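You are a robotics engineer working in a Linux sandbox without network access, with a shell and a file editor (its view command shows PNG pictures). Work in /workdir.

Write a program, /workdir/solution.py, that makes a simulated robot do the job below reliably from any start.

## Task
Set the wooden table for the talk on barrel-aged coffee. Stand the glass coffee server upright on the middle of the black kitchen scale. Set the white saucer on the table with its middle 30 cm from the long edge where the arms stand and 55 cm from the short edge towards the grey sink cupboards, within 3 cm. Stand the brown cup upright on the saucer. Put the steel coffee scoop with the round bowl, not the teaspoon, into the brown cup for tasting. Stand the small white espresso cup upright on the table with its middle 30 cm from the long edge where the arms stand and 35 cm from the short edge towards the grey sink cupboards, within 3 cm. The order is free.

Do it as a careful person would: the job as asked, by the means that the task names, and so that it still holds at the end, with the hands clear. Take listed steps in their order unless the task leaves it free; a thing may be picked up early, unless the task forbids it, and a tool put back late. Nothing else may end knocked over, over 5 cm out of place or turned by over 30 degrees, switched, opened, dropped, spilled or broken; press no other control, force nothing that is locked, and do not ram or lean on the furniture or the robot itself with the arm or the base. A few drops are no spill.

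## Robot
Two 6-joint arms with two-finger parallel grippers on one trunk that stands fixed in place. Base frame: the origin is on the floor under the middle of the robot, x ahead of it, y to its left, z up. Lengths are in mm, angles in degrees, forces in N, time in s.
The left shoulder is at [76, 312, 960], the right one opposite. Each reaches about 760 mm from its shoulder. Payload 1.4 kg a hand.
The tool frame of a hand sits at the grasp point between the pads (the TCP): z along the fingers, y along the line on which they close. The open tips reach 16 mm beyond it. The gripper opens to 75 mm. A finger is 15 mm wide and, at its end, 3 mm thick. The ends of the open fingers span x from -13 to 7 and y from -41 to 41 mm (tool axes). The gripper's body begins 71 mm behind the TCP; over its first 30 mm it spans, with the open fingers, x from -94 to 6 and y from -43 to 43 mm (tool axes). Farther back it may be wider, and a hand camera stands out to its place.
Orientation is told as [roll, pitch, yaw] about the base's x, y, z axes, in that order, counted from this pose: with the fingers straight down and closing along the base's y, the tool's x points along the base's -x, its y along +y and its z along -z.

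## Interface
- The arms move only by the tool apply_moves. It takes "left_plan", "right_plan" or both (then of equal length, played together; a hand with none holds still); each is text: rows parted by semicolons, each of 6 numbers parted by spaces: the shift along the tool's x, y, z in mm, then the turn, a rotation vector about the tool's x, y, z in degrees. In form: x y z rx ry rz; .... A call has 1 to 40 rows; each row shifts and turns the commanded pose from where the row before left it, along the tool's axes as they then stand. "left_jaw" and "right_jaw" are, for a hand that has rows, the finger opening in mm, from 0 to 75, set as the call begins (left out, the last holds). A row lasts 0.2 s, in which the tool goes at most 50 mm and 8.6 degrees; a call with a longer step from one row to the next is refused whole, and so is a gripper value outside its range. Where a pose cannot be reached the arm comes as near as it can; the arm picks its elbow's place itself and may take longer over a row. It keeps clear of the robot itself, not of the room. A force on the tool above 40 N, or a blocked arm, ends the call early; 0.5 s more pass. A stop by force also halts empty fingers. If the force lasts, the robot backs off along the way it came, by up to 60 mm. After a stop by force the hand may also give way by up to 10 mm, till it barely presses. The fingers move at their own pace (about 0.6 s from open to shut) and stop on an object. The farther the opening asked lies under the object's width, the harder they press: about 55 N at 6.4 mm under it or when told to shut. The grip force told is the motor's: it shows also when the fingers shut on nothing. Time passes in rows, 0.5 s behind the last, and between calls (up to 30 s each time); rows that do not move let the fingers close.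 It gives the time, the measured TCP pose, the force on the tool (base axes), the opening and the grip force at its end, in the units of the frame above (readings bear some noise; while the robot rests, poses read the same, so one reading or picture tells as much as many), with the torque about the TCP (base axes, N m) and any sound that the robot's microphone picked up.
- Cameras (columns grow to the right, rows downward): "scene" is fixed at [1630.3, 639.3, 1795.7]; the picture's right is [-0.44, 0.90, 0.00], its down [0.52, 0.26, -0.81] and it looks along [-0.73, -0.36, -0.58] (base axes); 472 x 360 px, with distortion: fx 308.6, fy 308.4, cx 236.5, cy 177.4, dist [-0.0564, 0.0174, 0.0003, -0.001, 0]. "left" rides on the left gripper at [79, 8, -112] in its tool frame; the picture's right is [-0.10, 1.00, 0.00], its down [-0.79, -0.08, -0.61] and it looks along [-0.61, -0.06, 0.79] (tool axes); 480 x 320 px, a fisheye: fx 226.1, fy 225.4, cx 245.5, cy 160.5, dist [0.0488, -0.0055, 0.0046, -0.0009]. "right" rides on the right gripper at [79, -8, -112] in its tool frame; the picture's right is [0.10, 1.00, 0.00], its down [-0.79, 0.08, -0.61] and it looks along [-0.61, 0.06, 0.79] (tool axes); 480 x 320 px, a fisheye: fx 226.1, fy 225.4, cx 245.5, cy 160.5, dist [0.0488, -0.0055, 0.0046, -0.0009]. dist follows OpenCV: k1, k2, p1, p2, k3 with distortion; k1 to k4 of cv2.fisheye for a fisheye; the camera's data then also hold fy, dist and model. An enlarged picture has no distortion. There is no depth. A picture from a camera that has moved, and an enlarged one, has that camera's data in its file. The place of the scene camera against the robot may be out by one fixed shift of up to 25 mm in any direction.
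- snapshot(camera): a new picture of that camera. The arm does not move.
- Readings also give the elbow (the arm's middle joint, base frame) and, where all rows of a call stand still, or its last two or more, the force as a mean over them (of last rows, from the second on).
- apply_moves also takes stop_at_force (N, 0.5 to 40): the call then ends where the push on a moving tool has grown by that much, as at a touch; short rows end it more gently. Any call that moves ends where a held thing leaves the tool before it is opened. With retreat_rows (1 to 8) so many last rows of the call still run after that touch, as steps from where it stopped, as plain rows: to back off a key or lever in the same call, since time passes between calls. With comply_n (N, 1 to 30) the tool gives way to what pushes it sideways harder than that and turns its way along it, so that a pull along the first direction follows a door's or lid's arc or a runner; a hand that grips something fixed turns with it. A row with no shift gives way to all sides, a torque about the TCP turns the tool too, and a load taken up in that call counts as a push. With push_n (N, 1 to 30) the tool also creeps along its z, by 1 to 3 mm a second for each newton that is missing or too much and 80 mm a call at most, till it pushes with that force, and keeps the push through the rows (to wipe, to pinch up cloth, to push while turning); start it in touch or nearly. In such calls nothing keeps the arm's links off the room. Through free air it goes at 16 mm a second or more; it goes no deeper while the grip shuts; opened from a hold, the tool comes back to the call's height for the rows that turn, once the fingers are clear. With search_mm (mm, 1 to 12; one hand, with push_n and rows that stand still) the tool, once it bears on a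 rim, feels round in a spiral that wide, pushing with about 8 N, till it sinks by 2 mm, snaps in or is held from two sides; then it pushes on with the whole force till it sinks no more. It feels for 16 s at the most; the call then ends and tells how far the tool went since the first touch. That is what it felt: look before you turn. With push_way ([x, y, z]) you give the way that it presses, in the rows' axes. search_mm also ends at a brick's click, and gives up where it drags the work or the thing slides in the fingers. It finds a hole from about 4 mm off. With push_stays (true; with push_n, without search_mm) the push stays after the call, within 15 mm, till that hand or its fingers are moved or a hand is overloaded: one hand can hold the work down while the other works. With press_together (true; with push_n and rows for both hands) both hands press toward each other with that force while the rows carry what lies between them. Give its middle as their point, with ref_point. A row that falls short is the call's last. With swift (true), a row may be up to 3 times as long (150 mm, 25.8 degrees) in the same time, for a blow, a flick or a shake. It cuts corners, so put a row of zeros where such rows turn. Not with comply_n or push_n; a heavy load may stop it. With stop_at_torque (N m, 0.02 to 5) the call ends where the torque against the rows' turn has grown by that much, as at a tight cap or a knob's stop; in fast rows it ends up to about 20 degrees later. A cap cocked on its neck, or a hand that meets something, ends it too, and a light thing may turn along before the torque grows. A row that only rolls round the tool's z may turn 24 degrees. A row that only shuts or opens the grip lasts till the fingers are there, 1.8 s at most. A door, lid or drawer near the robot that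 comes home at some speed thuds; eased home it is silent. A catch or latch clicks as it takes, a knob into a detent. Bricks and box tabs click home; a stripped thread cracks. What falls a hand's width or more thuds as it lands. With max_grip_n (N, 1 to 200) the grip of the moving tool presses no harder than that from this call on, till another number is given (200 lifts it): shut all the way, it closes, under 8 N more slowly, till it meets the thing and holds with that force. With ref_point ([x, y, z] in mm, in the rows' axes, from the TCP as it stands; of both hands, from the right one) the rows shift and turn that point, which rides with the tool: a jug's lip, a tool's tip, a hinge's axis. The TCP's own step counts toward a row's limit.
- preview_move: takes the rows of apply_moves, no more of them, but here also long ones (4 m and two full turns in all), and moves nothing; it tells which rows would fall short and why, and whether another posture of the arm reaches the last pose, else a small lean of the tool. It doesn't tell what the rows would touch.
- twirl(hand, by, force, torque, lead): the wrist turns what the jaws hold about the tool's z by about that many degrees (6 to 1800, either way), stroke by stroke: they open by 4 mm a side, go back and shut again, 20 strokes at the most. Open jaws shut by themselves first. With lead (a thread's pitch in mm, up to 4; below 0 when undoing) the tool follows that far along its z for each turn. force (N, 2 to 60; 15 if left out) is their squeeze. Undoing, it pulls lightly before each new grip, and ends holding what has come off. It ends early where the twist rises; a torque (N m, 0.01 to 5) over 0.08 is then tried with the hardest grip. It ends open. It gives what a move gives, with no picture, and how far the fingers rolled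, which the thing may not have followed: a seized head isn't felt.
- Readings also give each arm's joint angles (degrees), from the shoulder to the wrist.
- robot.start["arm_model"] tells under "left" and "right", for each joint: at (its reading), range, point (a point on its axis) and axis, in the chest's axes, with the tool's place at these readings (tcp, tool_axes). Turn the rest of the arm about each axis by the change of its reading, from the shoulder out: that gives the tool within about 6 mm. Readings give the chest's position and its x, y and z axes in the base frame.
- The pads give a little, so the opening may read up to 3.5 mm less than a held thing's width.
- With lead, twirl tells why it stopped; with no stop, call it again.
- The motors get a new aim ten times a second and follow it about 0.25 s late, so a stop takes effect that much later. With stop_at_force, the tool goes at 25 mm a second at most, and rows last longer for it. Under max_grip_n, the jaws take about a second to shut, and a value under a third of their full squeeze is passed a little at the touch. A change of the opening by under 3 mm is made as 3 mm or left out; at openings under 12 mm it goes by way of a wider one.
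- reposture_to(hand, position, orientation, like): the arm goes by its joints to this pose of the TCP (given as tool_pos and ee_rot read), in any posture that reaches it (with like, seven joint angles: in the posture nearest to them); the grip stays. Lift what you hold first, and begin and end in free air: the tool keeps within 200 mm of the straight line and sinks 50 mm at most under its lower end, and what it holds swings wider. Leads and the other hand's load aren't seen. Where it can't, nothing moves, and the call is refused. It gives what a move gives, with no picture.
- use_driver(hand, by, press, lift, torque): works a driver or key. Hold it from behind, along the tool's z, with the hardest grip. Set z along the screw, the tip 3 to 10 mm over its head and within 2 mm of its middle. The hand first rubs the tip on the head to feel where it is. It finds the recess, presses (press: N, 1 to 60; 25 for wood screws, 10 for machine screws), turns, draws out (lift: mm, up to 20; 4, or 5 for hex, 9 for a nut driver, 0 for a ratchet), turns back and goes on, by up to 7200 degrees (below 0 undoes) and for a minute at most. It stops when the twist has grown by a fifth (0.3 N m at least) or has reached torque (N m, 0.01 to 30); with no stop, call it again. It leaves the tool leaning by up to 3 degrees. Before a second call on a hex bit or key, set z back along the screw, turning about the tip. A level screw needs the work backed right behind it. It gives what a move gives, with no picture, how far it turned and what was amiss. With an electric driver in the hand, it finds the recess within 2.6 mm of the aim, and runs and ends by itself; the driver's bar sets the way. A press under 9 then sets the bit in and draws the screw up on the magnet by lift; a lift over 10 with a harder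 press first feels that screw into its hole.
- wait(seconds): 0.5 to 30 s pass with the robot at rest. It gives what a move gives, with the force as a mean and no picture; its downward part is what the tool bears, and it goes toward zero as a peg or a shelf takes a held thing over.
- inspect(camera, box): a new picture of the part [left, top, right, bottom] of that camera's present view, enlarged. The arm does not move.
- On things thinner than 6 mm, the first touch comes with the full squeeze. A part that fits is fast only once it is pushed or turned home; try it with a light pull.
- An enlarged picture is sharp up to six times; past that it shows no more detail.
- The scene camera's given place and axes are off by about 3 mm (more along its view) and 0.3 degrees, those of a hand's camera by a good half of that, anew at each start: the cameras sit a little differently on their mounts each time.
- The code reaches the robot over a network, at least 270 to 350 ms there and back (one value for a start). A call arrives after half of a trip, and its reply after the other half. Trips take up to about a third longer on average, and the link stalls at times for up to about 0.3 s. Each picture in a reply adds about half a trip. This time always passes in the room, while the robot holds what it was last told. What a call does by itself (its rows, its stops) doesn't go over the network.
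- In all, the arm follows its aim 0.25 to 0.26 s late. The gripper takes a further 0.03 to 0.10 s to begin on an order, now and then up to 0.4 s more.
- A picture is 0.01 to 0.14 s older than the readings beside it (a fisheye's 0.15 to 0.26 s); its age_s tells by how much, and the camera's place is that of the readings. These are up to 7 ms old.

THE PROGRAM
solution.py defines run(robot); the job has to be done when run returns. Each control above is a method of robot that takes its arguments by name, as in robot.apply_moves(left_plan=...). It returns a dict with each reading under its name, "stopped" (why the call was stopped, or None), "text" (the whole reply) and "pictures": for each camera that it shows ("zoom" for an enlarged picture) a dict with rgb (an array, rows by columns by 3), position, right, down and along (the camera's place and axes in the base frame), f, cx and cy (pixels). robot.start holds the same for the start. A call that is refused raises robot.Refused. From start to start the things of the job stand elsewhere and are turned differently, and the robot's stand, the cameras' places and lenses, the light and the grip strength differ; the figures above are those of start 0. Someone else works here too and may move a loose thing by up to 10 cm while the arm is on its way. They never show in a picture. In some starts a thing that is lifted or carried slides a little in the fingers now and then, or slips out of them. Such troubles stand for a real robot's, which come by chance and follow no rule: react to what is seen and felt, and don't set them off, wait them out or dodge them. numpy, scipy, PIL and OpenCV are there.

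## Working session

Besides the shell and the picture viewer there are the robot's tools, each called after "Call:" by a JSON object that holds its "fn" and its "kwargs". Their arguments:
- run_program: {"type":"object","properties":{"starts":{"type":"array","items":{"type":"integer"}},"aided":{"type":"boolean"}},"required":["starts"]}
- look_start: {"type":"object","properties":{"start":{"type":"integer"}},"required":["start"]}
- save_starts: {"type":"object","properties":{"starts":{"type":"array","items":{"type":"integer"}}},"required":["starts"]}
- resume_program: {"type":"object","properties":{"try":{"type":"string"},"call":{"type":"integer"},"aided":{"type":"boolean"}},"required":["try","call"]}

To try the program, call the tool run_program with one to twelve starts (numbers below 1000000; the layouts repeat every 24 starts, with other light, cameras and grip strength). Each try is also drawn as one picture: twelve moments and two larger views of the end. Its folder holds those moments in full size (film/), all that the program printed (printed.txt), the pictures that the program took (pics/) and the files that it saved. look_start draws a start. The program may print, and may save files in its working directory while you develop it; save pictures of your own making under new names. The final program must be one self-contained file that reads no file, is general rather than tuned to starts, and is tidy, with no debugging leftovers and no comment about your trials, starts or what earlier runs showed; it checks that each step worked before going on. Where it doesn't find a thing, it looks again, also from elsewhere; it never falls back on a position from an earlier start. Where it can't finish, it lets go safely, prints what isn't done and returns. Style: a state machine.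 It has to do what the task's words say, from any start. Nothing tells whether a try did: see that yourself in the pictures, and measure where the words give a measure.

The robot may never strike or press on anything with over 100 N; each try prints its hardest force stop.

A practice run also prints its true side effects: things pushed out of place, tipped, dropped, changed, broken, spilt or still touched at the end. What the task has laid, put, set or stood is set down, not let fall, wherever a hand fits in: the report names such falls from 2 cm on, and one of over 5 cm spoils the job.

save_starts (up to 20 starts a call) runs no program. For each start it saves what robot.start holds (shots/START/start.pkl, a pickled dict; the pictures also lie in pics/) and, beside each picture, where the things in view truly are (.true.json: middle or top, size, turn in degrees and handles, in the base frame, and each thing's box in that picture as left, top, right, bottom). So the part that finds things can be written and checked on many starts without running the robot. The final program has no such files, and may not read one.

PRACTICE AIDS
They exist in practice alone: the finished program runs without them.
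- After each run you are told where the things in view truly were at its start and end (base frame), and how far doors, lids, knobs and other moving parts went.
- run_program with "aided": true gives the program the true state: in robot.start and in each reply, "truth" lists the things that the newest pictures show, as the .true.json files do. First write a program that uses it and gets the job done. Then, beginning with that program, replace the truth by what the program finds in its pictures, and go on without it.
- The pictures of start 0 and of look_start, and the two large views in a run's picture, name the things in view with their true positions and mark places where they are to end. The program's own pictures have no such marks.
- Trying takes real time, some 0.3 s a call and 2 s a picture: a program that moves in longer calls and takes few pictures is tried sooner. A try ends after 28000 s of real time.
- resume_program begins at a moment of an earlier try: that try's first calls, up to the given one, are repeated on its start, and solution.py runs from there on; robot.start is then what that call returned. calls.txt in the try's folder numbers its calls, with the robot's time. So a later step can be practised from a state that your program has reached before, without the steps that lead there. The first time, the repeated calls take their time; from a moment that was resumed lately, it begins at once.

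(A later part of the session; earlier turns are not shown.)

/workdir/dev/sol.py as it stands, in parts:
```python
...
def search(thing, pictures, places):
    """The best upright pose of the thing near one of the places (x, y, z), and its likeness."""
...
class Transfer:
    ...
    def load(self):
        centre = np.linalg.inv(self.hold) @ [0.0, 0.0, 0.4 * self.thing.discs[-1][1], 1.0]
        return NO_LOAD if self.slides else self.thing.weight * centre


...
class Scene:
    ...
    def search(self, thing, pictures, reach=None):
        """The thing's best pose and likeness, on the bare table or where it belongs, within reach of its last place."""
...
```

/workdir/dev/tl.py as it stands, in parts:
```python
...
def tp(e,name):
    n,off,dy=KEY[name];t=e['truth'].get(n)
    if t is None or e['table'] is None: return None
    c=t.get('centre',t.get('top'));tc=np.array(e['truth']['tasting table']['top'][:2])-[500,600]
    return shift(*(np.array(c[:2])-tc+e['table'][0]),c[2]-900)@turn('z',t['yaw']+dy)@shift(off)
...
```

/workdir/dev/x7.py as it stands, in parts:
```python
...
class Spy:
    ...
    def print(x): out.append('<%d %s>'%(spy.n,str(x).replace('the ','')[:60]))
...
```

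Call:
{"fn": "run_program", "kwargs": {"starts": [26,27,28,29,30,31,32,33,34,35,36,37], "aided": true}}

```text
start 26: the program ran to its end; ended at 1166 s after 902 calls; force stops 0; side effects: none; picture: runs/013_start26/film.png
truly, at the start (base frame, mm): coffee server middle [387.0, 324.0, 960.0], turned -2.0 degrees; kitchen scale pan top [638.0, 484.0, 918.0], turned -90.0 degrees; saucer middle [680.0, 216.0, 910.0], turned -156.0 degrees; tasting table top [800.0, 225.0, 900.0], turned -90.0 degrees; coffee cup middle [368.0, 149.0, 929.0], turned 64.0 degrees; espresso cup middle [509.0, -73.0, 922.0], turned -95.0 degrees; coffee scoop middle [423.0, 648.0, 912.0], turned 124.0 degrees; server lid middle [398.0, 324.0, 1017.0], turned -2.0 degrees
truly, at the end (base frame, mm): coffee server middle [627.0, 472.0, 978.0], turned 48.0 degrees; kitchen scale pan top [638.0, 484.0, 918.0], turned -90.0 degrees; saucer middle [601.0, 178.0, 910.0], turned -178.0 degrees; tasting table top [800.0, 225.0, 900.0], turned -90.0 degrees; coffee cup middle [600.0, 168.0, 935.0], turned 67.0 degrees; espresso cup middle [604.0, -15.0, 922.0], turned -97.0 degrees; coffee scoop middle [420.0, 654.0, 912.0], turned 128.0 degrees
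truly, parts that move: kitchen scale tare button slides from 0 (shut) to 2 (open) mm: -0 at the start, -0 to -0 on the way, -0 at the end
LOOK[4, 4] esp/r15 ser/l7 LOOK[8, 7] sau/l90 bro/l135 ser/l17 <373 lift: left arm fell short> ser/l19 <430 lift: left arm fell short> ser/l15 <491 lift: left arm fell short> ser/l18 <545 lift: left arm fell short> <548 carry: left arm fell short> <550 carry: left arm fell short> <552 carry: left arm fell short> <554 carry: left arm fell short> ser/l17 <603 lift: left arm fell short> ser/l20 sco*/l6 <728 grasp: scoop is not in fingers> sco*/l6 <762 grasp: scoop is not in fingers> sco*/l6 <798 grasp: scoop is not in fingers> LOOK[12, 11] LOOK[16, 15] sco*/l6 <888 grasp: scoop is not in fingers> <902 not done: scoop is not in its place> cpu 163

start 27: the program ran to its end; ended at 989 s after 713 calls; force stops 0; side effects: none; picture: runs/013_start27/film.png
truly, at the start (base frame, mm): coffee server middle [521.0, 87.0, 960.0], turned 179.0 degrees; kitchen scale pan top [688.0, 305.0, 918.0], turned -90.0 degrees; saucer middle [723.0, 7.0, 910.0], turned -70.0 degrees; tasting table top [850.0, 75.0, 900.0], turned -90.0 degrees; coffee cup middle [462.0, -67.0, 929.0], turned 170.0 degrees; espresso cup middle [492.0, -367.0, 922.0], turned -4.0 degrees; coffee scoop middle [480.0, 297.0, 912.0], turned -48.0 degrees; kitchen scale tare button middle [584.0, 250.0, 919.0], slid to -0.0 (shut 0.0, open 2.0); server lid middle [510.0, 87.0, 1017.0], turned 179.0 degrees; kitchen scale middle [670.0, 305.0, 909.0], turned -90.0 degrees
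truly, at the end (base frame, mm): coffee server middle [666.0, 505.0, 960.0], turned 52.0 degrees; kitchen scale pan top [688.0, 305.0, 918.0], turned -90.0 degrees; saucer middle [651.0, 25.0, 910.0], turned -70.0 degrees; tasting table top [850.0, 75.0, 900.0], turned -90.0 degrees; coffee cup middle [666.0, 14.0, 935.0], turned 171.0 degrees; espresso cup middle [649.0, -176.0, 922.0], turned -3.0 degrees; coffee scoop middle [480.0, 297.0, 912.0], turned -48.0 degrees
truly, parts that move: kitchen scale tare button slides from 0 (shut) to 2 (open) mm: -0 at the start, -0 to -0 on the way, -0 at the end
LOOK[4, 4] esp/r21 ser*/l6 ser/l17 <207 carry: left arm fell short> <209 carry: left arm fell short> <211 carry: stopped in row 6 (left hand): arm was blocked; comman> <213 carry: stopped in row 8 (left hand): arm was blocked; comman> <215 carry: stopped in row 9 (left hand): arm was blocked; comman> sau/l87 bro/l143 ser/l19 <390 lift: left arm fell short> <392 carry: left arm fell short> <394 carry: left arm fell short> <396 carry: left arm fell short> <398 carry: left arm fell short> ser/l15 <442 lift: stopped in row 4 (left hand): arm was blocked; command> <444 carry: stopped in row 8 (left hand): arm was blocked; comman> <446 carry: stopped in row 8 (left hand): arm was blocked; comman> <448 carry: stopped in row 8 (left hand): arm was blocked; comman> <450 carry: stopped in row 8 (left hand): arm was blocked; comman> ser/l18 <478 scoop has been moved> LOOK[8, 8] ser/l18 <525 scoop has been moved> LOOK[11, 11] ser/l18 <587 lift: left arm fell short> <589 carry: left arm fell short> <591 carry: left arm fell short> <593 carry: stopped in row 7 (left hand): arm was blocked; comman> <595 carry: left arm fell short> ser/l20 <623 scoop has been moved> LOOK[15, 14] ser/l20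 <687 lift: left arm fell short> <689 carry: stopped in row 6 (left hand): arm was blocked; comman> <691 carry: left arm fell short> <693 carry: stopped in row 7 (left hand): arm was blocked; comman> <695 carry: left arm fell short> <713 not done: server is not in its place> <713 not done: scoop is not in its place> cpu 118

start 28: the program ran to its end; ended at 1192 s after 620 calls; force stops 0; side effects: spilled 8 ml or g; something was spilt; picture: runs/013_start28/film.png
truly, at the start (base frame, mm): coffee server middle [416.0, 98.0, 960.0], turned -4.0 degrees; kitchen scale pan top [644.0, 270.0, 918.0], turned -90.0 degrees; saucer middle [667.0, 69.0, 910.0], turned 8.0 degrees; tasting table top [850.0, -25.0, 900.0], turned -90.0 degrees; coffee cup middle [435.0, -61.0, 929.0], turned 157.0 degrees; espresso cup middle [506.0, -285.0, 922.0], turned -19.0 degrees; coffee scoop middle [404.0, 272.0, 912.0], turned 117.0 degrees; server lid middle [427.0, 97.0, 1017.0], turned -4.0 degrees; kitchen scale middle [626.0, 270.0, 909.0], turned -90.0 degrees
truly, at the end (base frame, mm): kitchen scale pan top [644.0, 270.0, 918.0], turned -90.0 degrees; saucer middle [650.0, -70.0, 910.0], turned -15.0 degrees; tasting table top [850.0, -25.0, 900.0], turned -90.0 degrees; coffee cup middle [669.0, -73.0, 935.0], turned 170.0 degrees; espresso cup middle [647.0, -274.0, 922.0], turned -9.0 degrees; coffee scoop middle [644.0, -39.0, 960.0], turned 125.0 degrees
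truly, parts that move: kitchen scale tare button slides from 0 (shut) to 2 (open) mm: -0 at the start, -0 to -0 on the way, -0 at the end
LOOK[4, 4] esp/r195 ser/l17 <116 carry: stopped in row 7 (left hand): held thing left tool; c> LOOK[8, 8] sau/l89 <160 approach: left arm fell short> LOOK[11, 10] sau/l93 <204 approach: left arm fell short> LOOK[14, 14] sau/l91 <250 approach: left arm fell short> LOOK[18, 18] sau/l95 <295 approach: left arm fell short> LOOK[22, 21] sau/l89 LOOK[25, 24] bro/r178 LOOK[28, 28] sco/l1 LOOK[31, 32] LOOK[33, 34] LOOK[37, 38] <620 not done: server was not found> <620 not done: scoop was not found> cpu 261

start 29: the program ran to its end; ended at 488 s after 301 calls; force stops 0; side effects: none; picture: runs/013_start29/film.png
truly, at the start (base frame, mm): coffee server middle [449.0, 249.0, 960.0], turned -139.0 degrees; kitchen scale pan top [688.0, 430.0, 918.0], turned -90.0 degrees; saucer middle [707.0, 231.0, 910.0], turned -16.0 degrees; tasting table top [850.0, 75.0, 900.0], turned -90.0 degrees; coffee cup middle [409.0, -28.0, 929.0], turned 11.0 degrees; espresso cup middle [510.0, -269.0, 922.0], turned 86.0 degrees; coffee scoop middle [400.0, 486.0, 912.0], turned 47.0 degrees; server lid middle [441.0, 242.0, 1017.0], turned -138.0 degrees
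truly, at the end (base frame, mm): coffee server middle [501.0, 229.0, 960.0], turned -52.0 degrees; kitchen scale pan top [688.0, 430.0, 918.0], turned -90.0 degrees; saucer middle [707.0, 231.0, 910.0], turned -16.0 degrees; tasting table top [850.0, 75.0, 900.0], turned -90.0 degrees; coffee cup middle [409.0, -28.0, 929.0], turned 11.0 degrees; espresso cup middle [657.0, -187.0, 922.0], turned 89.0 degrees; coffee scoop middle [400.0, 486.0, 912.0], turned 47.0 degrees
truly, parts that move: kitchen scale tare button slides from 0 (shut) to 2 (open) mm: -0 at the start, -0 to -0 on the way, -0 at the end
LOOK[4, 4] esp/r135 ser/l7 <94 carry: left arm fell short> <96 carry: left arm fell short> <98 carry: left arm fell short> <100 carry: left arm fell short> <102 carry: left arm fell short> ser/l9 <139 lift: left arm fell short> <141 carry: left arm fell short> <143 carry: left arm fell short> <145 carry: left arm fell short> <147 carry: left arm fell short> ser/l11 <178 lift: left arm fell short> <182 carry: left arm fell short> <184 carry: left arm fell short> <186 carry: left arm fell short> <188 carry: left arm fell short> ser/l10 <226 lift: left arm fell short> <228 carry: left arm fell short> <230 carry: left arm fell short> <232 carry: left arm fell short> <234 carry: left arm fell short> ser/l12 <273 lift: left arm fell short> <276 carry: left arm fell short> <278 carry: left arm fell short> <280 carry: left arm fell short> <282 carry: left arm fell short> <301 not done: saucer is not in its place> <301 not done: brown cup is not in its place> <301 not done: server is not in its place> <301 not done: scoop is not in its place> cpu 48

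start 30: the program ran to its end; ended at 727 s after 486 calls; force stops 0; side effects: none; picture: runs/013_start30/film.png
truly, at the start (base frame, mm): coffee server middle [500.0, 119.0, 960.0], turned -90.0 degrees; kitchen scale pan top [688.0, 288.0, 918.0], turned -90.0 degrees; saucer middle [711.0, -18.0, 910.0], turned 23.0 degrees; tasting table top [850.0, 75.0, 900.0], turned -90.0 degrees; coffee cup middle [440.0, -91.0, 929.0], turned -3.0 degrees; espresso cup middle [610.0, -315.0, 922.0], turned 53.0 degrees; coffee scoop middle [469.0, 379.0, 912.0], turned 132.0 degrees; server lid middle [500.0, 108.0, 1017.0], turned -90.0 degrees; kitchen scale middle [670.0, 288.0, 909.0], turned -90.0 degrees
truly, at the end (base frame, mm): coffee server middle [515.0, 89.0, 960.0], turned -86.0 degrees; kitchen scale pan top [688.0, 288.0, 918.0], turned -90.0 degrees; saucer middle [711.0, -18.0, 910.0], turned 23.0 degrees; tasting table top [850.0, 75.0, 900.0], turned -90.0 degrees; coffee cup middle [440.0, -91.0, 929.0], turned -3.0 degrees; espresso cup middle [644.0, -181.0, 922.0], turned 46.0 degrees; coffee scoop middle [469.0, 379.0, 912.0], turned 132.0 degrees
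truly, parts that move: kitchen scale tare button slides from 0 (shut) to 2 (open) mm: -0 at the start, -0 to -0 on the way, -0 at the end
LOOK[4, 4] esp/r171 ser/l9 <123 lift: left arm fell short> <125 carry: left arm fell short> <127 carry: left arm fell short> <129 carry: left arm fell short> <131 carry: left arm fell short> ser/l11 <172 lift: left arm fell short> <174 carry: left arm fell short> <176 carry: left arm fell short> <178 carry: left arm fell short> <180 carry: left arm fell short> ser/l17 <217 grasp: server is not in fingers> ser/l19 <250 grasp: server is not in fingers> ser/l15 <285 grasp: server is not in fingers> ser/l18 <319 grasp: server is not in fingers> ser/l17 <352 grasp: server is not in fingers> ser/l20 <388 grasp: server is not in fingers> ser/l19 <421 grasp: server is not in fingers> LOOK[8, 8] LOOK[10, 12] <486 not done: saucer is not in its place> <486 not done: brown cup is not in its place> <486 not done: server is not in its place> <486 not done: scoop is not in its place> cpu 114

start 31: the program ran to its end; ended at 623 s after 415 calls; force stops 0; side effects: none; picture: runs/013_start31/film.png
truly, at the start (base frame, mm): coffee server middle [525.0, -143.0, 960.0], turned 1.0 degrees; kitchen scale pan top [738.0, 89.0, 918.0], turned -90.0 degrees; saucer middle [827.0, -166.0, 910.0], turned -78.0 degrees; tasting table top [900.0, -175.0, 900.0], turned -90.0 degrees; coffee cup middle [526.0, -296.0, 929.0], turned -5.0 degrees; espresso cup middle [538.0, -520.0, 922.0], turned -104.0 degrees; coffee scoop middle [443.0, 81.0, 912.0], turned 58.0 degrees; server lid middle [536.0, -143.0, 1017.0], turned 1.0 degrees; kitchen scale tare button middle [634.0, 34.0, 919.0], slid to -0.0 (shut 0.0, open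 2.0)
truly, at the end (base frame, mm): coffee server middle [555.0, -136.0, 960.0], turned 26.0 degrees; kitchen scale pan top [738.0, 89.0, 918.0], turned -90.0 degrees; saucer middle [827.0, -166.0, 910.0], turned -78.0 degrees; tasting table top [900.0, -175.0, 900.0], turned -90.0 degrees; coffee cup middle [526.0, -296.0, 929.0], turned -5.0 degrees; espresso cup middle [708.0, -418.0, 922.0], turned -103.0 degrees; coffee scoop middle [443.0, 81.0, 912.0], turned 58.0 degrees
truly, parts that move: kitchen scale tare button slides from 0 (shut) to 2 (open) mm: -0 at the start, -0 to -0 on the way, -0 at the end
LOOK[3, 4] esp/r107 ser/l15 <141 lift: left arm fell short> <143 carry: left arm fell short> <145 carry: left arm fell short> <147 carry: left arm fell short> <149 carry: left arm fell short> LOOK[7, 8] ser/l16 <222 lift: left arm fell short> <224 carry: left arm fell short> <226 carry: left arm fell short> <228 carry: left arm fell short> <230 carry: left arm fell short> ser/l17 <276 lift: left arm fell short> <278 carry: left arm fell short> <280 carry: stopped in row 6 (left hand): arm was blocked; comman> <282 carry: left arm fell short> <284 carry: left arm fell short> ser/l19 <331 lift: left arm fell short> <333 carry: stopped in row 7 (left hand): arm was blocked; comman> <335 carry: stopped in row 7 (left hand): arm was blocked; comman> <337 carry: stopped in row 7 (left hand): arm was blocked; comman> <339 carry: stopped in row 7 (left hand): arm was blocked; comman> ser/l18 <385 lift: left arm fell short> <387 carry: stopped in row 6 (left hand): arm was blocked; comman> <389 carry: left arm fell short> <391 carry: stopped in row 6 (left hand): arm was blocked; comman> <393 carry: left arm fell short> <400 set_down: left arm fell short> <415 not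 done: saucer is not in its place> <415 not done: brown cup is not in its place> <415 not done: server is not in its place> <415 not done: scoop is not in its place> cpu 86

start 32: the program ran to its end; ended at 525 s after 378 calls; force stops 0; side effects: none; picture: runs/013_start32/film.png
truly, at the start (base frame, mm): coffee server middle [461.0, -3.0, 960.0], turned -3.0 degrees; kitchen scale pan top [616.0, 170.0, 918.0], turned -90.0 degrees; saucer middle [692.0, -104.0, 910.0], turned 69.0 degrees; tasting table top [850.0, -125.0, 900.0], turned -90.0 degrees; coffee cup middle [424.0, -167.0, 929.0], turned 138.0 degrees; espresso cup middle [415.0, -489.0, 922.0], turned -74.0 degrees; coffee scoop middle [379.0, 187.0, 912.0], turned 92.0 degrees; kitchen scale tare button middle [512.0, 115.0, 919.0], slid to -0.0 (shut 0.0, open 2.0); kitchen scale middle [598.0, 170.0, 909.0], turned -90.0 degrees; server lid middle [472.0, -4.0, 1017.0], turned -3.0 degrees
truly, at the end (base frame, mm): coffee server middle [509.0, -33.0, 960.0], turned 25.0 degrees; kitchen scale pan top [616.0, 170.0, 918.0], turned -90.0 degrees; saucer middle [692.0, -104.0, 910.0], turned 69.0 degrees; tasting table top [850.0, -125.0, 900.0], turned -90.0 degrees; coffee cup middle [424.0, -167.0, 929.0], turned 138.0 degrees; espresso cup middle [652.0, -365.0, 922.0], turned -81.0 degrees; coffee scoop middle [379.0, 187.0, 912.0], turned 92.0 degrees
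truly, parts that move: kitchen scale tare button slides from 0 (shut) to 2 (open) mm: -0 at the start, -0 to -0 on the way, -0 at the end
LOOK[3, 4] esp/r45 ser/l15 <140 lift: left arm fell short> <142 carry: left arm fell short> <144 carry: left arm fell short> <146 carry: left arm fell short> <148 carry: left arm fell short> ser/l17 <192 lift: left arm fell short> <194 carry: left arm fell short> <196 carry: left arm fell short> <198 carry: left arm fell short> <200 carry: left arm fell short> <206 set_down: left arm fell short> ser/l19 <245 lift: left arm fell short> <247 carry: left arm fell short> <249 carry: left arm fell short> <251 carry: left arm fell short> <253 carry: left arm fell short> ser/l18 <296 lift: left arm fell short> <298 carry: left arm fell short> <300 carry: left arm fell short> <302 carry: left arm fell short> <304 carry: left arm fell short> <311 set_down: left arm fell short> ser/l20 <350 lift: left arm fell short> <352 carry: left arm fell short> <354 carry: left arm fell short> <356 carry: left arm fell short> <358 carry: left arm fell short> <364 set_down: left arm fell short> <378 not done: saucer is not in its place> <378 not done: brown cup is not in its place> <378 not done: server is not in its place> <378 not done: scoop is not in its place> cpu 86

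start 33: the program ran to its end; ended at 746 s after 518 calls; force stops 0; side effects: none; picture: runs/013_start33/film.png
truly, at the start (base frame, mm): coffee server middle [488.0, 115.0, 960.0], turned -136.0 degrees; kitchen scale pan top [688.0, 315.0, 918.0], turned -90.0 degrees; saucer middle [756.0, 116.0, 910.0], turned -28.0 degrees; tasting table top [850.0, -25.0, 900.0], turned -90.0 degrees; coffee cup middle [430.0, -96.0, 929.0], turned -142.0 degrees; espresso cup middle [576.0, -259.0, 922.0], turned -66.0 degrees; coffee scoop middle [427.0, 283.0, 912.0], turned 1.0 degrees; server lid middle [480.0, 107.0, 1017.0], turned -136.0 degrees; kitchen scale middle [670.0, 315.0, 909.0], turned -90.0 degrees
truly, at the end (base frame, mm): coffee server middle [501.0, 106.0, 960.0], turned 50.0 degrees; kitchen scale pan top [688.0, 315.0, 918.0], turned -90.0 degrees; saucer middle [756.0, 116.0, 910.0], turned -28.0 degrees; tasting table top [850.0, -25.0, 900.0], turned -90.0 degrees; coffee cup middle [430.0, -96.0, 929.0], turned -142.0 degrees; espresso cup middle [648.0, -269.0, 922.0], turned -71.0 degrees; coffee scoop middle [427.0, 283.0, 912.0], turned 1.0 degrees
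truly, parts that move: kitchen scale tare button slides from 0 (shut) to 2 (open) mm: -0 at the start, -0 to -0 on the way, -0 at the end
LOOK[4, 4] esp/r69 ser*/l6 <138 scoop has been moved> LOOK[8, 8] ser/l17 <220 carry: stopped in row 19 (left hand): arm was blocked; comma> <222 carry: left arm fell short> ser/l19 <280 lift: left arm fell short> <283 carry: stopped in row 1 (left hand): arm was blocked; comman> <285 carry: left arm fell short> <287 carry: left arm fell short> <289 carry: stopped in row 6 (left hand): arm was blocked; comman> <302 let_go: left arm fell short> ser/l15 <338 lift: left arm fell short> ser/l18 <387 lift: left arm fell short> <390 carry: left arm fell short> <392 carry: stopped in row 5 (left hand): arm was blocked; comman> <396 carry: left arm fell short> <399 carry: left arm fell short> <405 let_go: left arm fell short> ser/l20 <439 lift: left arm fell short> <441 carry: stopped in row 8 (left hand): arm was blocked; comman> <443 carry: stopped in row 7 (left hand): arm was blocked; comman> <445 carry: stopped in row 7 (left hand): arm was blocked; comman> <447 carry: stopped in row 7 (left hand): arm was blocked; comman> ser/l21 <492 lift: stopped in row 3 (left hand): arm was blocked; command> <494 carry: stopped in row 8 (left hand): arm was blocked; comman> <496 carry: left arm fell short> <498 carry: stopped in row 5 (left hand): arm was blocked; comman> <500 carry: stopped in row 8 (left hand): arm was blocked; comman> <506 set_down: stopped in row 3 (left hand): arm was blocked; com> <518 not done: saucer is not in its place> <518 not done: brown cup is not in its place> <518 not done: server is not in its place> <518 not done: scoop is not in its place> cpu 76

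start 34: the program ran to its end; ended at 512 s after 403 calls; force stops 0; side effects: none; picture: runs/013_start34/film.png
truly, at the start (base frame, mm): coffee server middle [426.0, 101.0, 960.0], turned -90.0 degrees; kitchen scale pan top [614.0, 270.0, 918.0], turned -90.0 degrees; saucer middle [729.0, 95.0, 910.0], turned -93.0 degrees; tasting table top [850.0, -25.0, 900.0], turned -90.0 degrees; coffee cup middle [421.0, -132.0, 929.0], turned -176.0 degrees; espresso cup middle [500.0, -401.0, 922.0], turned -91.0 degrees; coffee scoop middle [425.0, 363.0, 912.0], turned 64.0 degrees; server lid middle [426.0, 90.0, 1017.0], turned -90.0 degrees; kitchen scale middle [596.0, 270.0, 909.0], turned -90.0 degrees
truly, at the end (base frame, mm): coffee server middle [465.0, 88.0, 960.0], turned -84.0 degrees; kitchen scale pan top [614.0, 270.0, 918.0], turned -90.0 degrees; saucer middle [729.0, 95.0, 910.0], turned -93.0 degrees; tasting table top [850.0, -25.0, 900.0], turned -90.0 degrees; coffee cup middle [421.0, -132.0, 929.0], turned -176.0 degrees; espresso cup middle [657.0, -268.0, 922.0], turned -87.0 degrees; coffee scoop middle [425.0, 363.0, 912.0], turned 64.0 degrees
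truly, parts that move: kitchen scale tare button slides from 0 (shut) to 2 (open) mm: -0 at the start, -0 to -0 on the way, -0 at the end
LOOK[4, 4] esp/r81 ser/l9 <142 lift: left arm fell short> <144 carry: left arm fell short> <146 carry: left arm fell short> <148 carry: left arm fell short> <150 carry: left arm fell short> ser/l11 <196 lift: left arm fell short> <198 carry: left arm fell short> <200 carry: left arm fell short> <202 carry: left arm fell short> <204 carry: left arm fell short> ser/l7 <252 lift: left arm fell short> <254 carry: left arm fell short> <256 carry: left arm fell short> <258 carry: left arm fell short> <260 carry: left arm fell short> ser/l10 <307 lift: left arm fell short> <309 carry: left arm fell short> <311 carry: left arm fell short> <313 carry: left arm fell short> <315 carry: left arm fell short> ser/l12 <368 lift: left arm fell short> <370 carry: left arm fell short> <372 carry: left arm fell short> <374 carry: left arm fell short> <376 carry: left arm fell short> <403 not done: saucer is not in its place> <403 not done: brown cup is not in its place> <403 not done: server is not in its place> <403 not done: scoop is not in its place> cpu 73

start 35: the program ran to its end; ended at 663 s after 607 calls; force stops 0; side effects: none; picture: runs/013_start35/film.png
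truly, at the start (base frame, mm): coffee server middle [381.0, 456.0, 960.0], turned -44.0 degrees; kitchen scale pan top [638.0, 596.0, 918.0], turned -90.0 degrees; saucer middle [753.0, 339.0, 910.0], turned 16.0 degrees; tasting table top [800.0, 225.0, 900.0], turned -90.0 degrees; coffee cup middle [402.0, 254.0, 929.0], turned -107.0 degrees; espresso cup middle [352.0, -45.0, 922.0], turned 135.0 degrees; coffee scoop middle [384.0, 699.0, 912.0], turned 33.0 degrees; server lid middle [389.0, 448.0, 1017.0], turned -44.0 degrees
truly, at the end (base frame, mm): coffee server middle [629.0, 609.0, 978.0], turned -59.0 degrees; kitchen scale pan top [638.0, 596.0, 918.0], turned -90.0 degrees; saucer middle [603.0, 176.0, 910.0], turned 25.0 degrees; tasting table top [800.0, 225.0, 900.0], turned -90.0 degrees; coffee cup middle [612.0, 183.0, 935.0], turned -113.0 degrees; espresso cup middle [615.0, -30.0, 922.0], turned 134.0 degrees; coffee scoop middle [620.0, 201.0, 960.0], turned 74.0 degrees; kitchen scale tare button middle [534.0, 541.0, 919.0], slid to -0.0 (shut 0.0, open 2.0)
truly, parts that move: kitchen scale tare button slides from 0 (shut) to 2 (open) mm: -0 at the start, -0 to -0 on the way, -0 at the end
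LOOK[4, 4] esp/r111 sau/l9 ser/l9 <227 lift: left arm fell short> bro/l93 ser/l11 <359 lift: left arm fell short> ser/l7 sco*/l5 sco/l3 cpu 89

start 36: the program ran to its end; ended at 1201 s after 961 calls; force stops 0; side effects: none; picture: runs/013_start36/film.png
truly, at the start (base frame, mm): coffee server middle [433.0, 293.0, 960.0], turned 166.0 degrees; kitchen scale pan top [625.0, 470.0, 918.0], turned -90.0 degrees; saucer middle [647.0, 234.0, 910.0], turned 137.0 degrees; tasting table top [850.0, 175.0, 900.0], turned -90.0 degrees; coffee cup middle [457.0, 13.0, 929.0], turned 25.0 degrees; espresso cup middle [416.0, -203.0, 922.0], turned -116.0 degrees; coffee scoop middle [390.0, 478.0, 912.0], turned -121.0 degrees; server lid middle [422.0, 296.0, 1017.0], turned 166.0 degrees; kitchen scale middle [607.0, 470.0, 909.0], turned -90.0 degrees
truly, at the end (base frame, mm): coffee server middle [471.0, 264.0, 960.0], turned 113.0 degrees; kitchen scale pan top [625.0, 470.0, 918.0], turned -90.0 degrees; saucer middle [650.0, 130.0, 910.0], turned 115.0 degrees; tasting table top [850.0, 175.0, 900.0], turned -90.0 degrees; coffee cup middle [646.0, 119.0, 935.0], turned 54.0 degrees; espresso cup middle [661.0, -65.0, 922.0], turned -117.0 degrees; coffee scoop middle [644.0, 159.0, 959.0], turned 116.0 degrees
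truly, parts that move: kitchen scale tare button slides from 0 (shut) to 2 (open) mm: -0 at the start, -0 to -0 on the way, -0 at the end
LOOK[4, 4] esp/r28 ser*/l5 ser/l19 <199 carry: left arm fell short> ser/l17 <261 carry: left arm fell short> ser/l15 <323 carry: left arm fell short> ser/l18 <388 carry: left arm fell short> ser/l17 <453 carry: left arm fell short> ser/l20 <517 carry: left arm fell short> ser/l19 <569 lift: left arm fell short> ser/l21 <632 carry: left arm fell short> bro*/r8 sau/r16 bro/l149 sco/l9 LOOK[7, 8] LOOK[10, 11] <961 not done: server is not in its place> cpu 124

start 37: the program ran to its end; ended at 582 s after 347 calls; force stops 0; side effects: none; picture: runs/013_start37/film.png
truly, at the start (base frame, mm): coffee server middle [496.0, 257.0, 960.0], turned 14.0 degrees; kitchen scale pan top [722.0, 470.0, 918.0], turned -90.0 degrees; saucer middle [726.0, 275.0, 910.0], turned 179.0 degrees; tasting table top [850.0, 175.0, 900.0], turned -90.0 degrees; coffee cup middle [440.0, 92.0, 929.0], turned 72.0 degrees; espresso cup middle [638.0, -149.0, 922.0], turned -125.0 degrees; coffee scoop middle [403.0, 510.0, 912.0], turned 137.0 degrees; server lid middle [507.0, 260.0, 1017.0], turned 14.0 degrees; kitchen scale tare button middle [618.0, 415.0, 919.0], slid to -0.0 (shut 0.0, open 2.0); kitchen scale middle [704.0, 470.0, 909.0], turned -90.0 degrees
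truly, at the end (base frame, mm): coffee server middle [713.0, 461.0, 978.0], turned 35.0 degrees; saucer middle [650.0, 120.0, 910.0], turned 104.0 degrees; tasting table top [850.0, 175.0, 900.0], turned -90.0 degrees; coffee cup middle [654.0, 105.0, 935.0], turned 79.0 degrees; espresso cup middle [663.0, -67.0, 922.0], turned -123.0 degrees; coffee scoop middle [656.0, 151.0, 960.0], turned 105.0 degrees
truly, parts that move: kitchen scale tare button slides from 0 (shut) to 2 (open) mm: -0 at the start, -0 to -0 on the way, -0 at the end
LOOK[4, 4] esp/r28 ser/l17 sau/l4 bro/l112 sco/l2 LOOK[7, 8] LOOK[11, 12] LOOK[15, 16] <347 not done: scoop was not found> cpu 86
```

```bash
cd /workdir/dev; cat > mv.py <<'EOF'
from nl import *
import re
L=pickle.load(open(f'/workdir/runs/{sys.argv[1]}/log.pkl','rb'));a,b=int(sys.argv[2]),int(sys.argv[3])
for e,f in zip(L,L[1:]):
    if e['kind']=='move' and a<=e['n']<=b:
        h=e['hand'] or 'left';d=e['arms'][h];F=re.search(h+r'_wrist_force: (.*)',e['text']).group(1);T=tp(e,e['thing']) if e['thing'] else None
        print(e['n'],e['state'][:5],e['call'][:3],'q',f['arms'][h]['joints'],'dq',f['arms'][h]['joints']-d['aim'],'b',d['bias'],'g',f['arms'][h]['gap'],F,'' if T is None else T[:3,3].round(),[l[-150:] for l in e['text'].split('\n') if 'stopped' in l or 'reach' in l])
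EOF
python3 mv.py 013_start34 134 150; python3 mv.py 013_start27 194 213; python3 mv.py 013_start28 100 118;  python3 mv.py 013_start28 159 161
```

```text
134 grasp app q [-21.5 -12.1  54.4 -17.3   4.2   3.9] dq [-0.3 -0.7  0.9  0.6  1.  -0.4] b [-0.3 -0.1  0.2  0.1  0.6 -0.2] g 26.2 [-5.5, 0.1, 2.4] [427.  83.  60.] []
135 grasp app q [-21.3 -11.4  53.3 -17.6   3.3   4.3] dq [-0.1  0.  -0.2  0.3  0.1 -0. ] b [-0.1  0.4 -0.5 -0.4 -0.1  0.1] g 26.2 [0.1, -0.9, 0.7] [427.  83.  60.] []
138 grasp app q [-21.4 -11.4  53.3 -18.    3.3   4.5] dq [-0.2  0.  -0.2 -0.1  0.1  0.2] b [-0.1  0.4 -0.5 -0.4 -0.1  0.1] g 11.4 [-1.9, 0.1, 1.7] [427.  83.  60.] []
139 grasp app q [-21.4 -11.4  53.3 -18.    3.3   4.5] dq [-0.2  0.  -0.2 -0.1  0.1  0.2] b [-0.1  0.4 -0.5 -0.4 -0.1  0.1] g 11.4 [-0.8, 0.5, 1.6] [427.  83.  60.] []
140 lift app q [-21.6 -11.4  53.2 -18.3   3.1   4. ] dq [-0.4  0.  -0.3 -0.4 -0.1 -0.3] b [-0.1  0.4 -0.5 -0.4 -0.1  0.1] g 11.4 [-3.1, 2.3, -7.2] [427.  83.  60.] []
141 lift app q [-19.4 -15.   43.6  -3.8  -1.6   5.9] dq [-0.3  1.4  1.  -1.7  0.3 -0.6] b [-0.1  0.4 -0.5 -0.4 -0.1  0.1] g 10.9 [0.1, -1.0, -9.8] [434.  84. 100.] []
142 lift rep q [-19.4 -14.4  44.4   1.5  -0.9   7.2] dq [0.  0.6 0.8 5.3 0.7 1.3] b [0. 0. 0. 0. 0. 0.] g 10.9 [-2.3, 1.7, -2.4] [418.  94.  70.] []
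143 carry app q [-20.5  -5.2  42.2 -12.1   0.8   5.2] dq [ 0.1 -0.2  0.3  0.7 -0.4  0. ] b [0. 0. 0. 0. 0. 0.] g 10.9 [-4.2, 3.3, -6.6] [465.  74.  73.] []
144 carry rep q [-20.3  -4.7  42.4 -11.    0.9   5.5] dq [0.2 0.5 0.2 1.1 0.1 0.3] b [0. 0. 0. 0. 0. 0.] g 10.9 [2.3, -0.2, 1.2] [463.  75.  66.] []
145 carry app q [-20.5  -4.8  42.2 -12.1   0.9   5. ] dq [ 0.1  0.2  0.3  0.7 -0.3 -0.2] b [0. 0. 0. 0. 0. 0.] g 10.9 [-2.9, 2.5, -7.1] [465.  74.  69.] []
146 carry rep q [-20.4  -4.6  42.3 -11.2   1.2   5.5] dq [0.1 0.2 0.1 0.9 0.3 0.5] b [0. 0. 0. 0. 0. 0.] g 10.9 [3.2, -1.0, -0.4] [464.  75.  66.] []
147 carry app q [-20.5  -4.6  42.1 -11.9   1.    5. ] dq [ 0.1  0.4  0.2  0.9 -0.2 -0.2] b [0. 0. 0. 0. 0. 0.] g 10.9 [-1.8, 1.3, -7.7] [466.  74.  69.] []
148 carry rep q [-20.5  -4.6  42.3 -11.2   1.5   5.4] dq [0.  0.  0.2 0.7 0.5 0.4] b [0. 0. 0. 0. 0. 0.] g 10.9 [2.7, -1.0, 0.3] [465.  76.  66.] []
149 carry app q [-20.5  -4.6  42.1 -12.2   1.3   5. ] dq [ 0.1  0.4  0.2  0.6  0.1 -0.2] b [0. 0. 0. 0. 0. 0.] g 10.9 [-1.1, 0.3, -5.3] [467.  75.  70.] []
150 carry rep q [-20.5  -4.5  42.4 -11.3   1.6   5.4] dq [0.  0.1 0.3 0.9 0.3 0.4] b [0. 0. 0. 0. 0. 0.] g 10.9 [0.3, -0.1, -0.3] [465.  76.  66.] []
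194 lift app q [-47.6  17.5   3.5  27.2  56.5 -53.3] dq [-0.1  1.6  0.9 -0.8 -0.3 -0.2] b [ 0.1  0.4  0.1 -0.  -0.4 -0.1] g 11.6 [0.7, 0.1, -9.3] [467. 117. 105.] []
195 lift app q [-47.5  16.2   2.9  27.7  56.5 -53.1] dq [ 0.   0.3  0.3 -0.3 -0.3 -0. ] b [ 0.2 -0.8 -0.6  0.6 -0.2  0.1] g 11.6 [-0.4, 0.1, -9.1] [467. 118. 116.] []
196 lift app q [-47.4  16.2   2.   29.   56.5 -53.4] dq [ 0.1  0.3 -0.6  1.  -0.3 -0.3] b [ 0.2 -1.  -0.9  0.8  0.1  0.1] g 11.6 [-0.1, 0.3, -8.3] [466. 119. 120.] []
206 carry app q [-12.4  37.4 -30.3  15.8  27.1 -22.7] dq [ 0.1 -1.4  0.   0.1  0.1 -0.3] b [ 0.2 -1.  -0.9  0.8  0.1  0.1] g 11.6 [-16.1, 3.1, -12.7] [693. 296. 152.] []
207 carry rep q [-12.6  39.2 -28.7  21.   25.1 -24.7] dq [-0.2  1.8  1.6  5.2 -2.  -2. ] b [0. 0. 0. 0. 0. 0.] g 11.6 [7.6, -2.7, -2.8] [680. 292. 103.] []
208 carry app q [ 24.2  29.5  -4.2  -0.4 -33.7   6.5] dq [-0.2 -0.4 -0.1  0.2  0.5  0.1] b [0. 0. 0. 0. 0. 0.] g 11.6 [-3.6, -3.3, -5.2] [669. 514.  87.] []
209 carry rep q [ 24.1  30.2  -3.6   2.4 -33.7   6.2] dq [-0.1  0.7  0.6  2.8  0.  -0.3] b [0. 0. 0. 0. 0. 0.] g 11.6 [3.5, 1.7, 0.7] [661. 510.  66.] []
210 carry app q [ 24.1  30.3  -3.2   2.2 -33.7   6.2] dq [-0.3  0.4  0.9  2.8  0.5 -0.2] b [0. 0. 0. 0. 0. 0.] g 11.6 [0.3, -0.1, 0.1] [660. 511.  65.] ['stopped in row 6 (left hand): the arm was blocked; the commanded pose is now the measured one']
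211 carry rep q [ 24.1  30.3  -3.2   2.5 -33.6   6.6] dq [0.  0.  0.  0.3 0.1 0.4] b [0. 0. 0. 0. 0. 0.] g 11.7 [-4.8, -2.1, -1.3] [660. 510.  65.] []
212 carry app q [ 24.2  30.5  -3.9   2.9 -33.4   6.2] dq [-0.2  0.6  0.2  3.5  0.8 -0.2] b [0. 0. 0. 0. 0. 0.] g 11.6 [-0.6, -0.7, -1.2] [661. 511.  65.] ['stopped in row 8 (left hand): the arm was blocked; the commanded pose is now the measured one']
213 carry rep q [ 24.1  30.6  -3.9   3.1 -33.3   6.5] dq [-0.1  0.1  0.   0.2  0.1  0.3] b [0. 0. 0. 0. 0. 0.] g 11.6 [-3.1, -1.6, 0.2] [661. 511.  65.] []
100 grasp app q [-11.9  -9.6  45.4   7.3 -59.1  31.8] dq [ 0.4 -0.8 -0.2  0.9 -0.7  0.5] b [ 0.2  0.4 -0.5  0.5 -0.4  0.3] g 26.2 [-3.9, 0.2, -1.4] [423. 104.  60.] []
101 grasp app q [-12.   -8.7  45.5   6.7 -59.1  31.7] dq [ 0.3  0.1 -0.1  0.3 -0.7  0.4] b [-0.1  1.  -0.4 -0.2  0.2 -0.1] g 26.2 [-0.9, 0.9, 2.7] [423. 104.  60.] []
104 grasp app q [-12.2  -9.   45.3   5.9 -58.7  32.5] dq [ 0.1 -0.2 -0.3 -0.5 -0.3  1.2] b [-0.1  1.  -0.4 -0.2  0.2 -0.1] g 11.3 [-3.9, 0.5, 0.8] [425. 104.  61.] []
105 grasp app q [-12.2  -9.   45.3   5.9 -58.7  32.5] dq [ 0.1 -0.2 -0.3 -0.5 -0.3  1.2] b [-0.1  1.  -0.4 -0.2  0.2 -0.1] g 11.3 [-3.7, 0.1, 1.2] [425. 104.  61.] []
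106 lift app q [-12.4  -9.   45.4   4.7 -58.8  32.4] dq [-0.1 -0.2 -0.2 -1.7 -0.4  1.1] b [-0.1  1.  -0.4 -0.2  0.2 -0.1] g 11.3 [-4.6, 1.2, -4.4] [426. 103.  61.] []
107 lift app q [-13.1 -11.7  44.2   7.3 -55.3  26.6] dq [ 0.   1.9  0.6 -1.3 -0.2  0.7] b [-0.1  1.  -0.4 -0.2  0.2 -0.1] g 11.3 [0.8, 1.3, -8.9] [424. 111.  68.] []
108 lift app q [-13.2 -13.7  43.6   8.9 -55.1  25.5] dq [-0.1 -0.1 -0.   0.3 -0.  -0.4] b [-0.1 -0.5 -0.8  0.8  0.3 -0.6] g 11.3 [-1.8, -1.2, -9.6] [420. 111.  79.] []
115 carry app q [  1.5   2.5  11.6  31.7 -67.7  46.9] dq [-11.9 -41.4  50.4 -37.4   0.4 -19.3] b [-0.1 -0.5 -0.8  0.8  0.3 -0.6] g 0.0 [0.7, -0.5, 0.7] [445.  58.  59.] ['stopped in row 7 (left hand): the held thing left the tool; the commanded pose is now the measured one']
116 carry rep q [  1.5   2.5  11.6  31.7 -67.7  46.9] dq [0. 0. 0. 0. 0. 0.] b [0. 0. 0. 0. 0. 0.] g 0.0 [-1.5, 0.2, -0.4] [445.  58.  59.] []
117 let_g app q [  1.5   2.5  11.6  31.7 -67.7  46.9] dq [0. 0. 0. 0. 0. 0.] b [0. 0. 0. 0. 0. 0.] g 25.9 [0.3, -0.7, 0.6] [445.  58.  59.] []
118 let_g app q [  1.5   2.5  11.6  31.7 -67.7  46.9] dq [0. 0. 0. 0. 0. 0.] b [0. 0. 0. 0. 0. 0.] g 25.9 [1.1, -0.4, -0.3] [445.  58.  59.] []
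159 appro app q [-20.4  21.5  26.1 -31.3  -8.1  92.5] dq [ 0.5 -2.  -2.1 -6.1  1.4 -1.1] b [0. 0. 0. 0. 0. 0.] g 27.3 [4.5, 0.9, 5.7] [663.  76.  10.] []
160 appro rep q [-20.3  21.5  26.4 -30.9  -7.7  92.5] dq [0.1 0.  0.3 0.4 0.4 0. ] b [0. 0. 0. 0. 0. 0.] g 27.3 [1.1, -1.0, -1.0] [663.  76.  10.] []
161 let_g app q [-20.4  21.5  26.4 -30.8  -7.6  92.5] dq [0.  0.  0.3 0.5 0.5 0. ] b [0. 0. 0. 0. 0. 0.] g 27.3 [0.7, -0.1, -0.9] [663.  76.  10.] []
```

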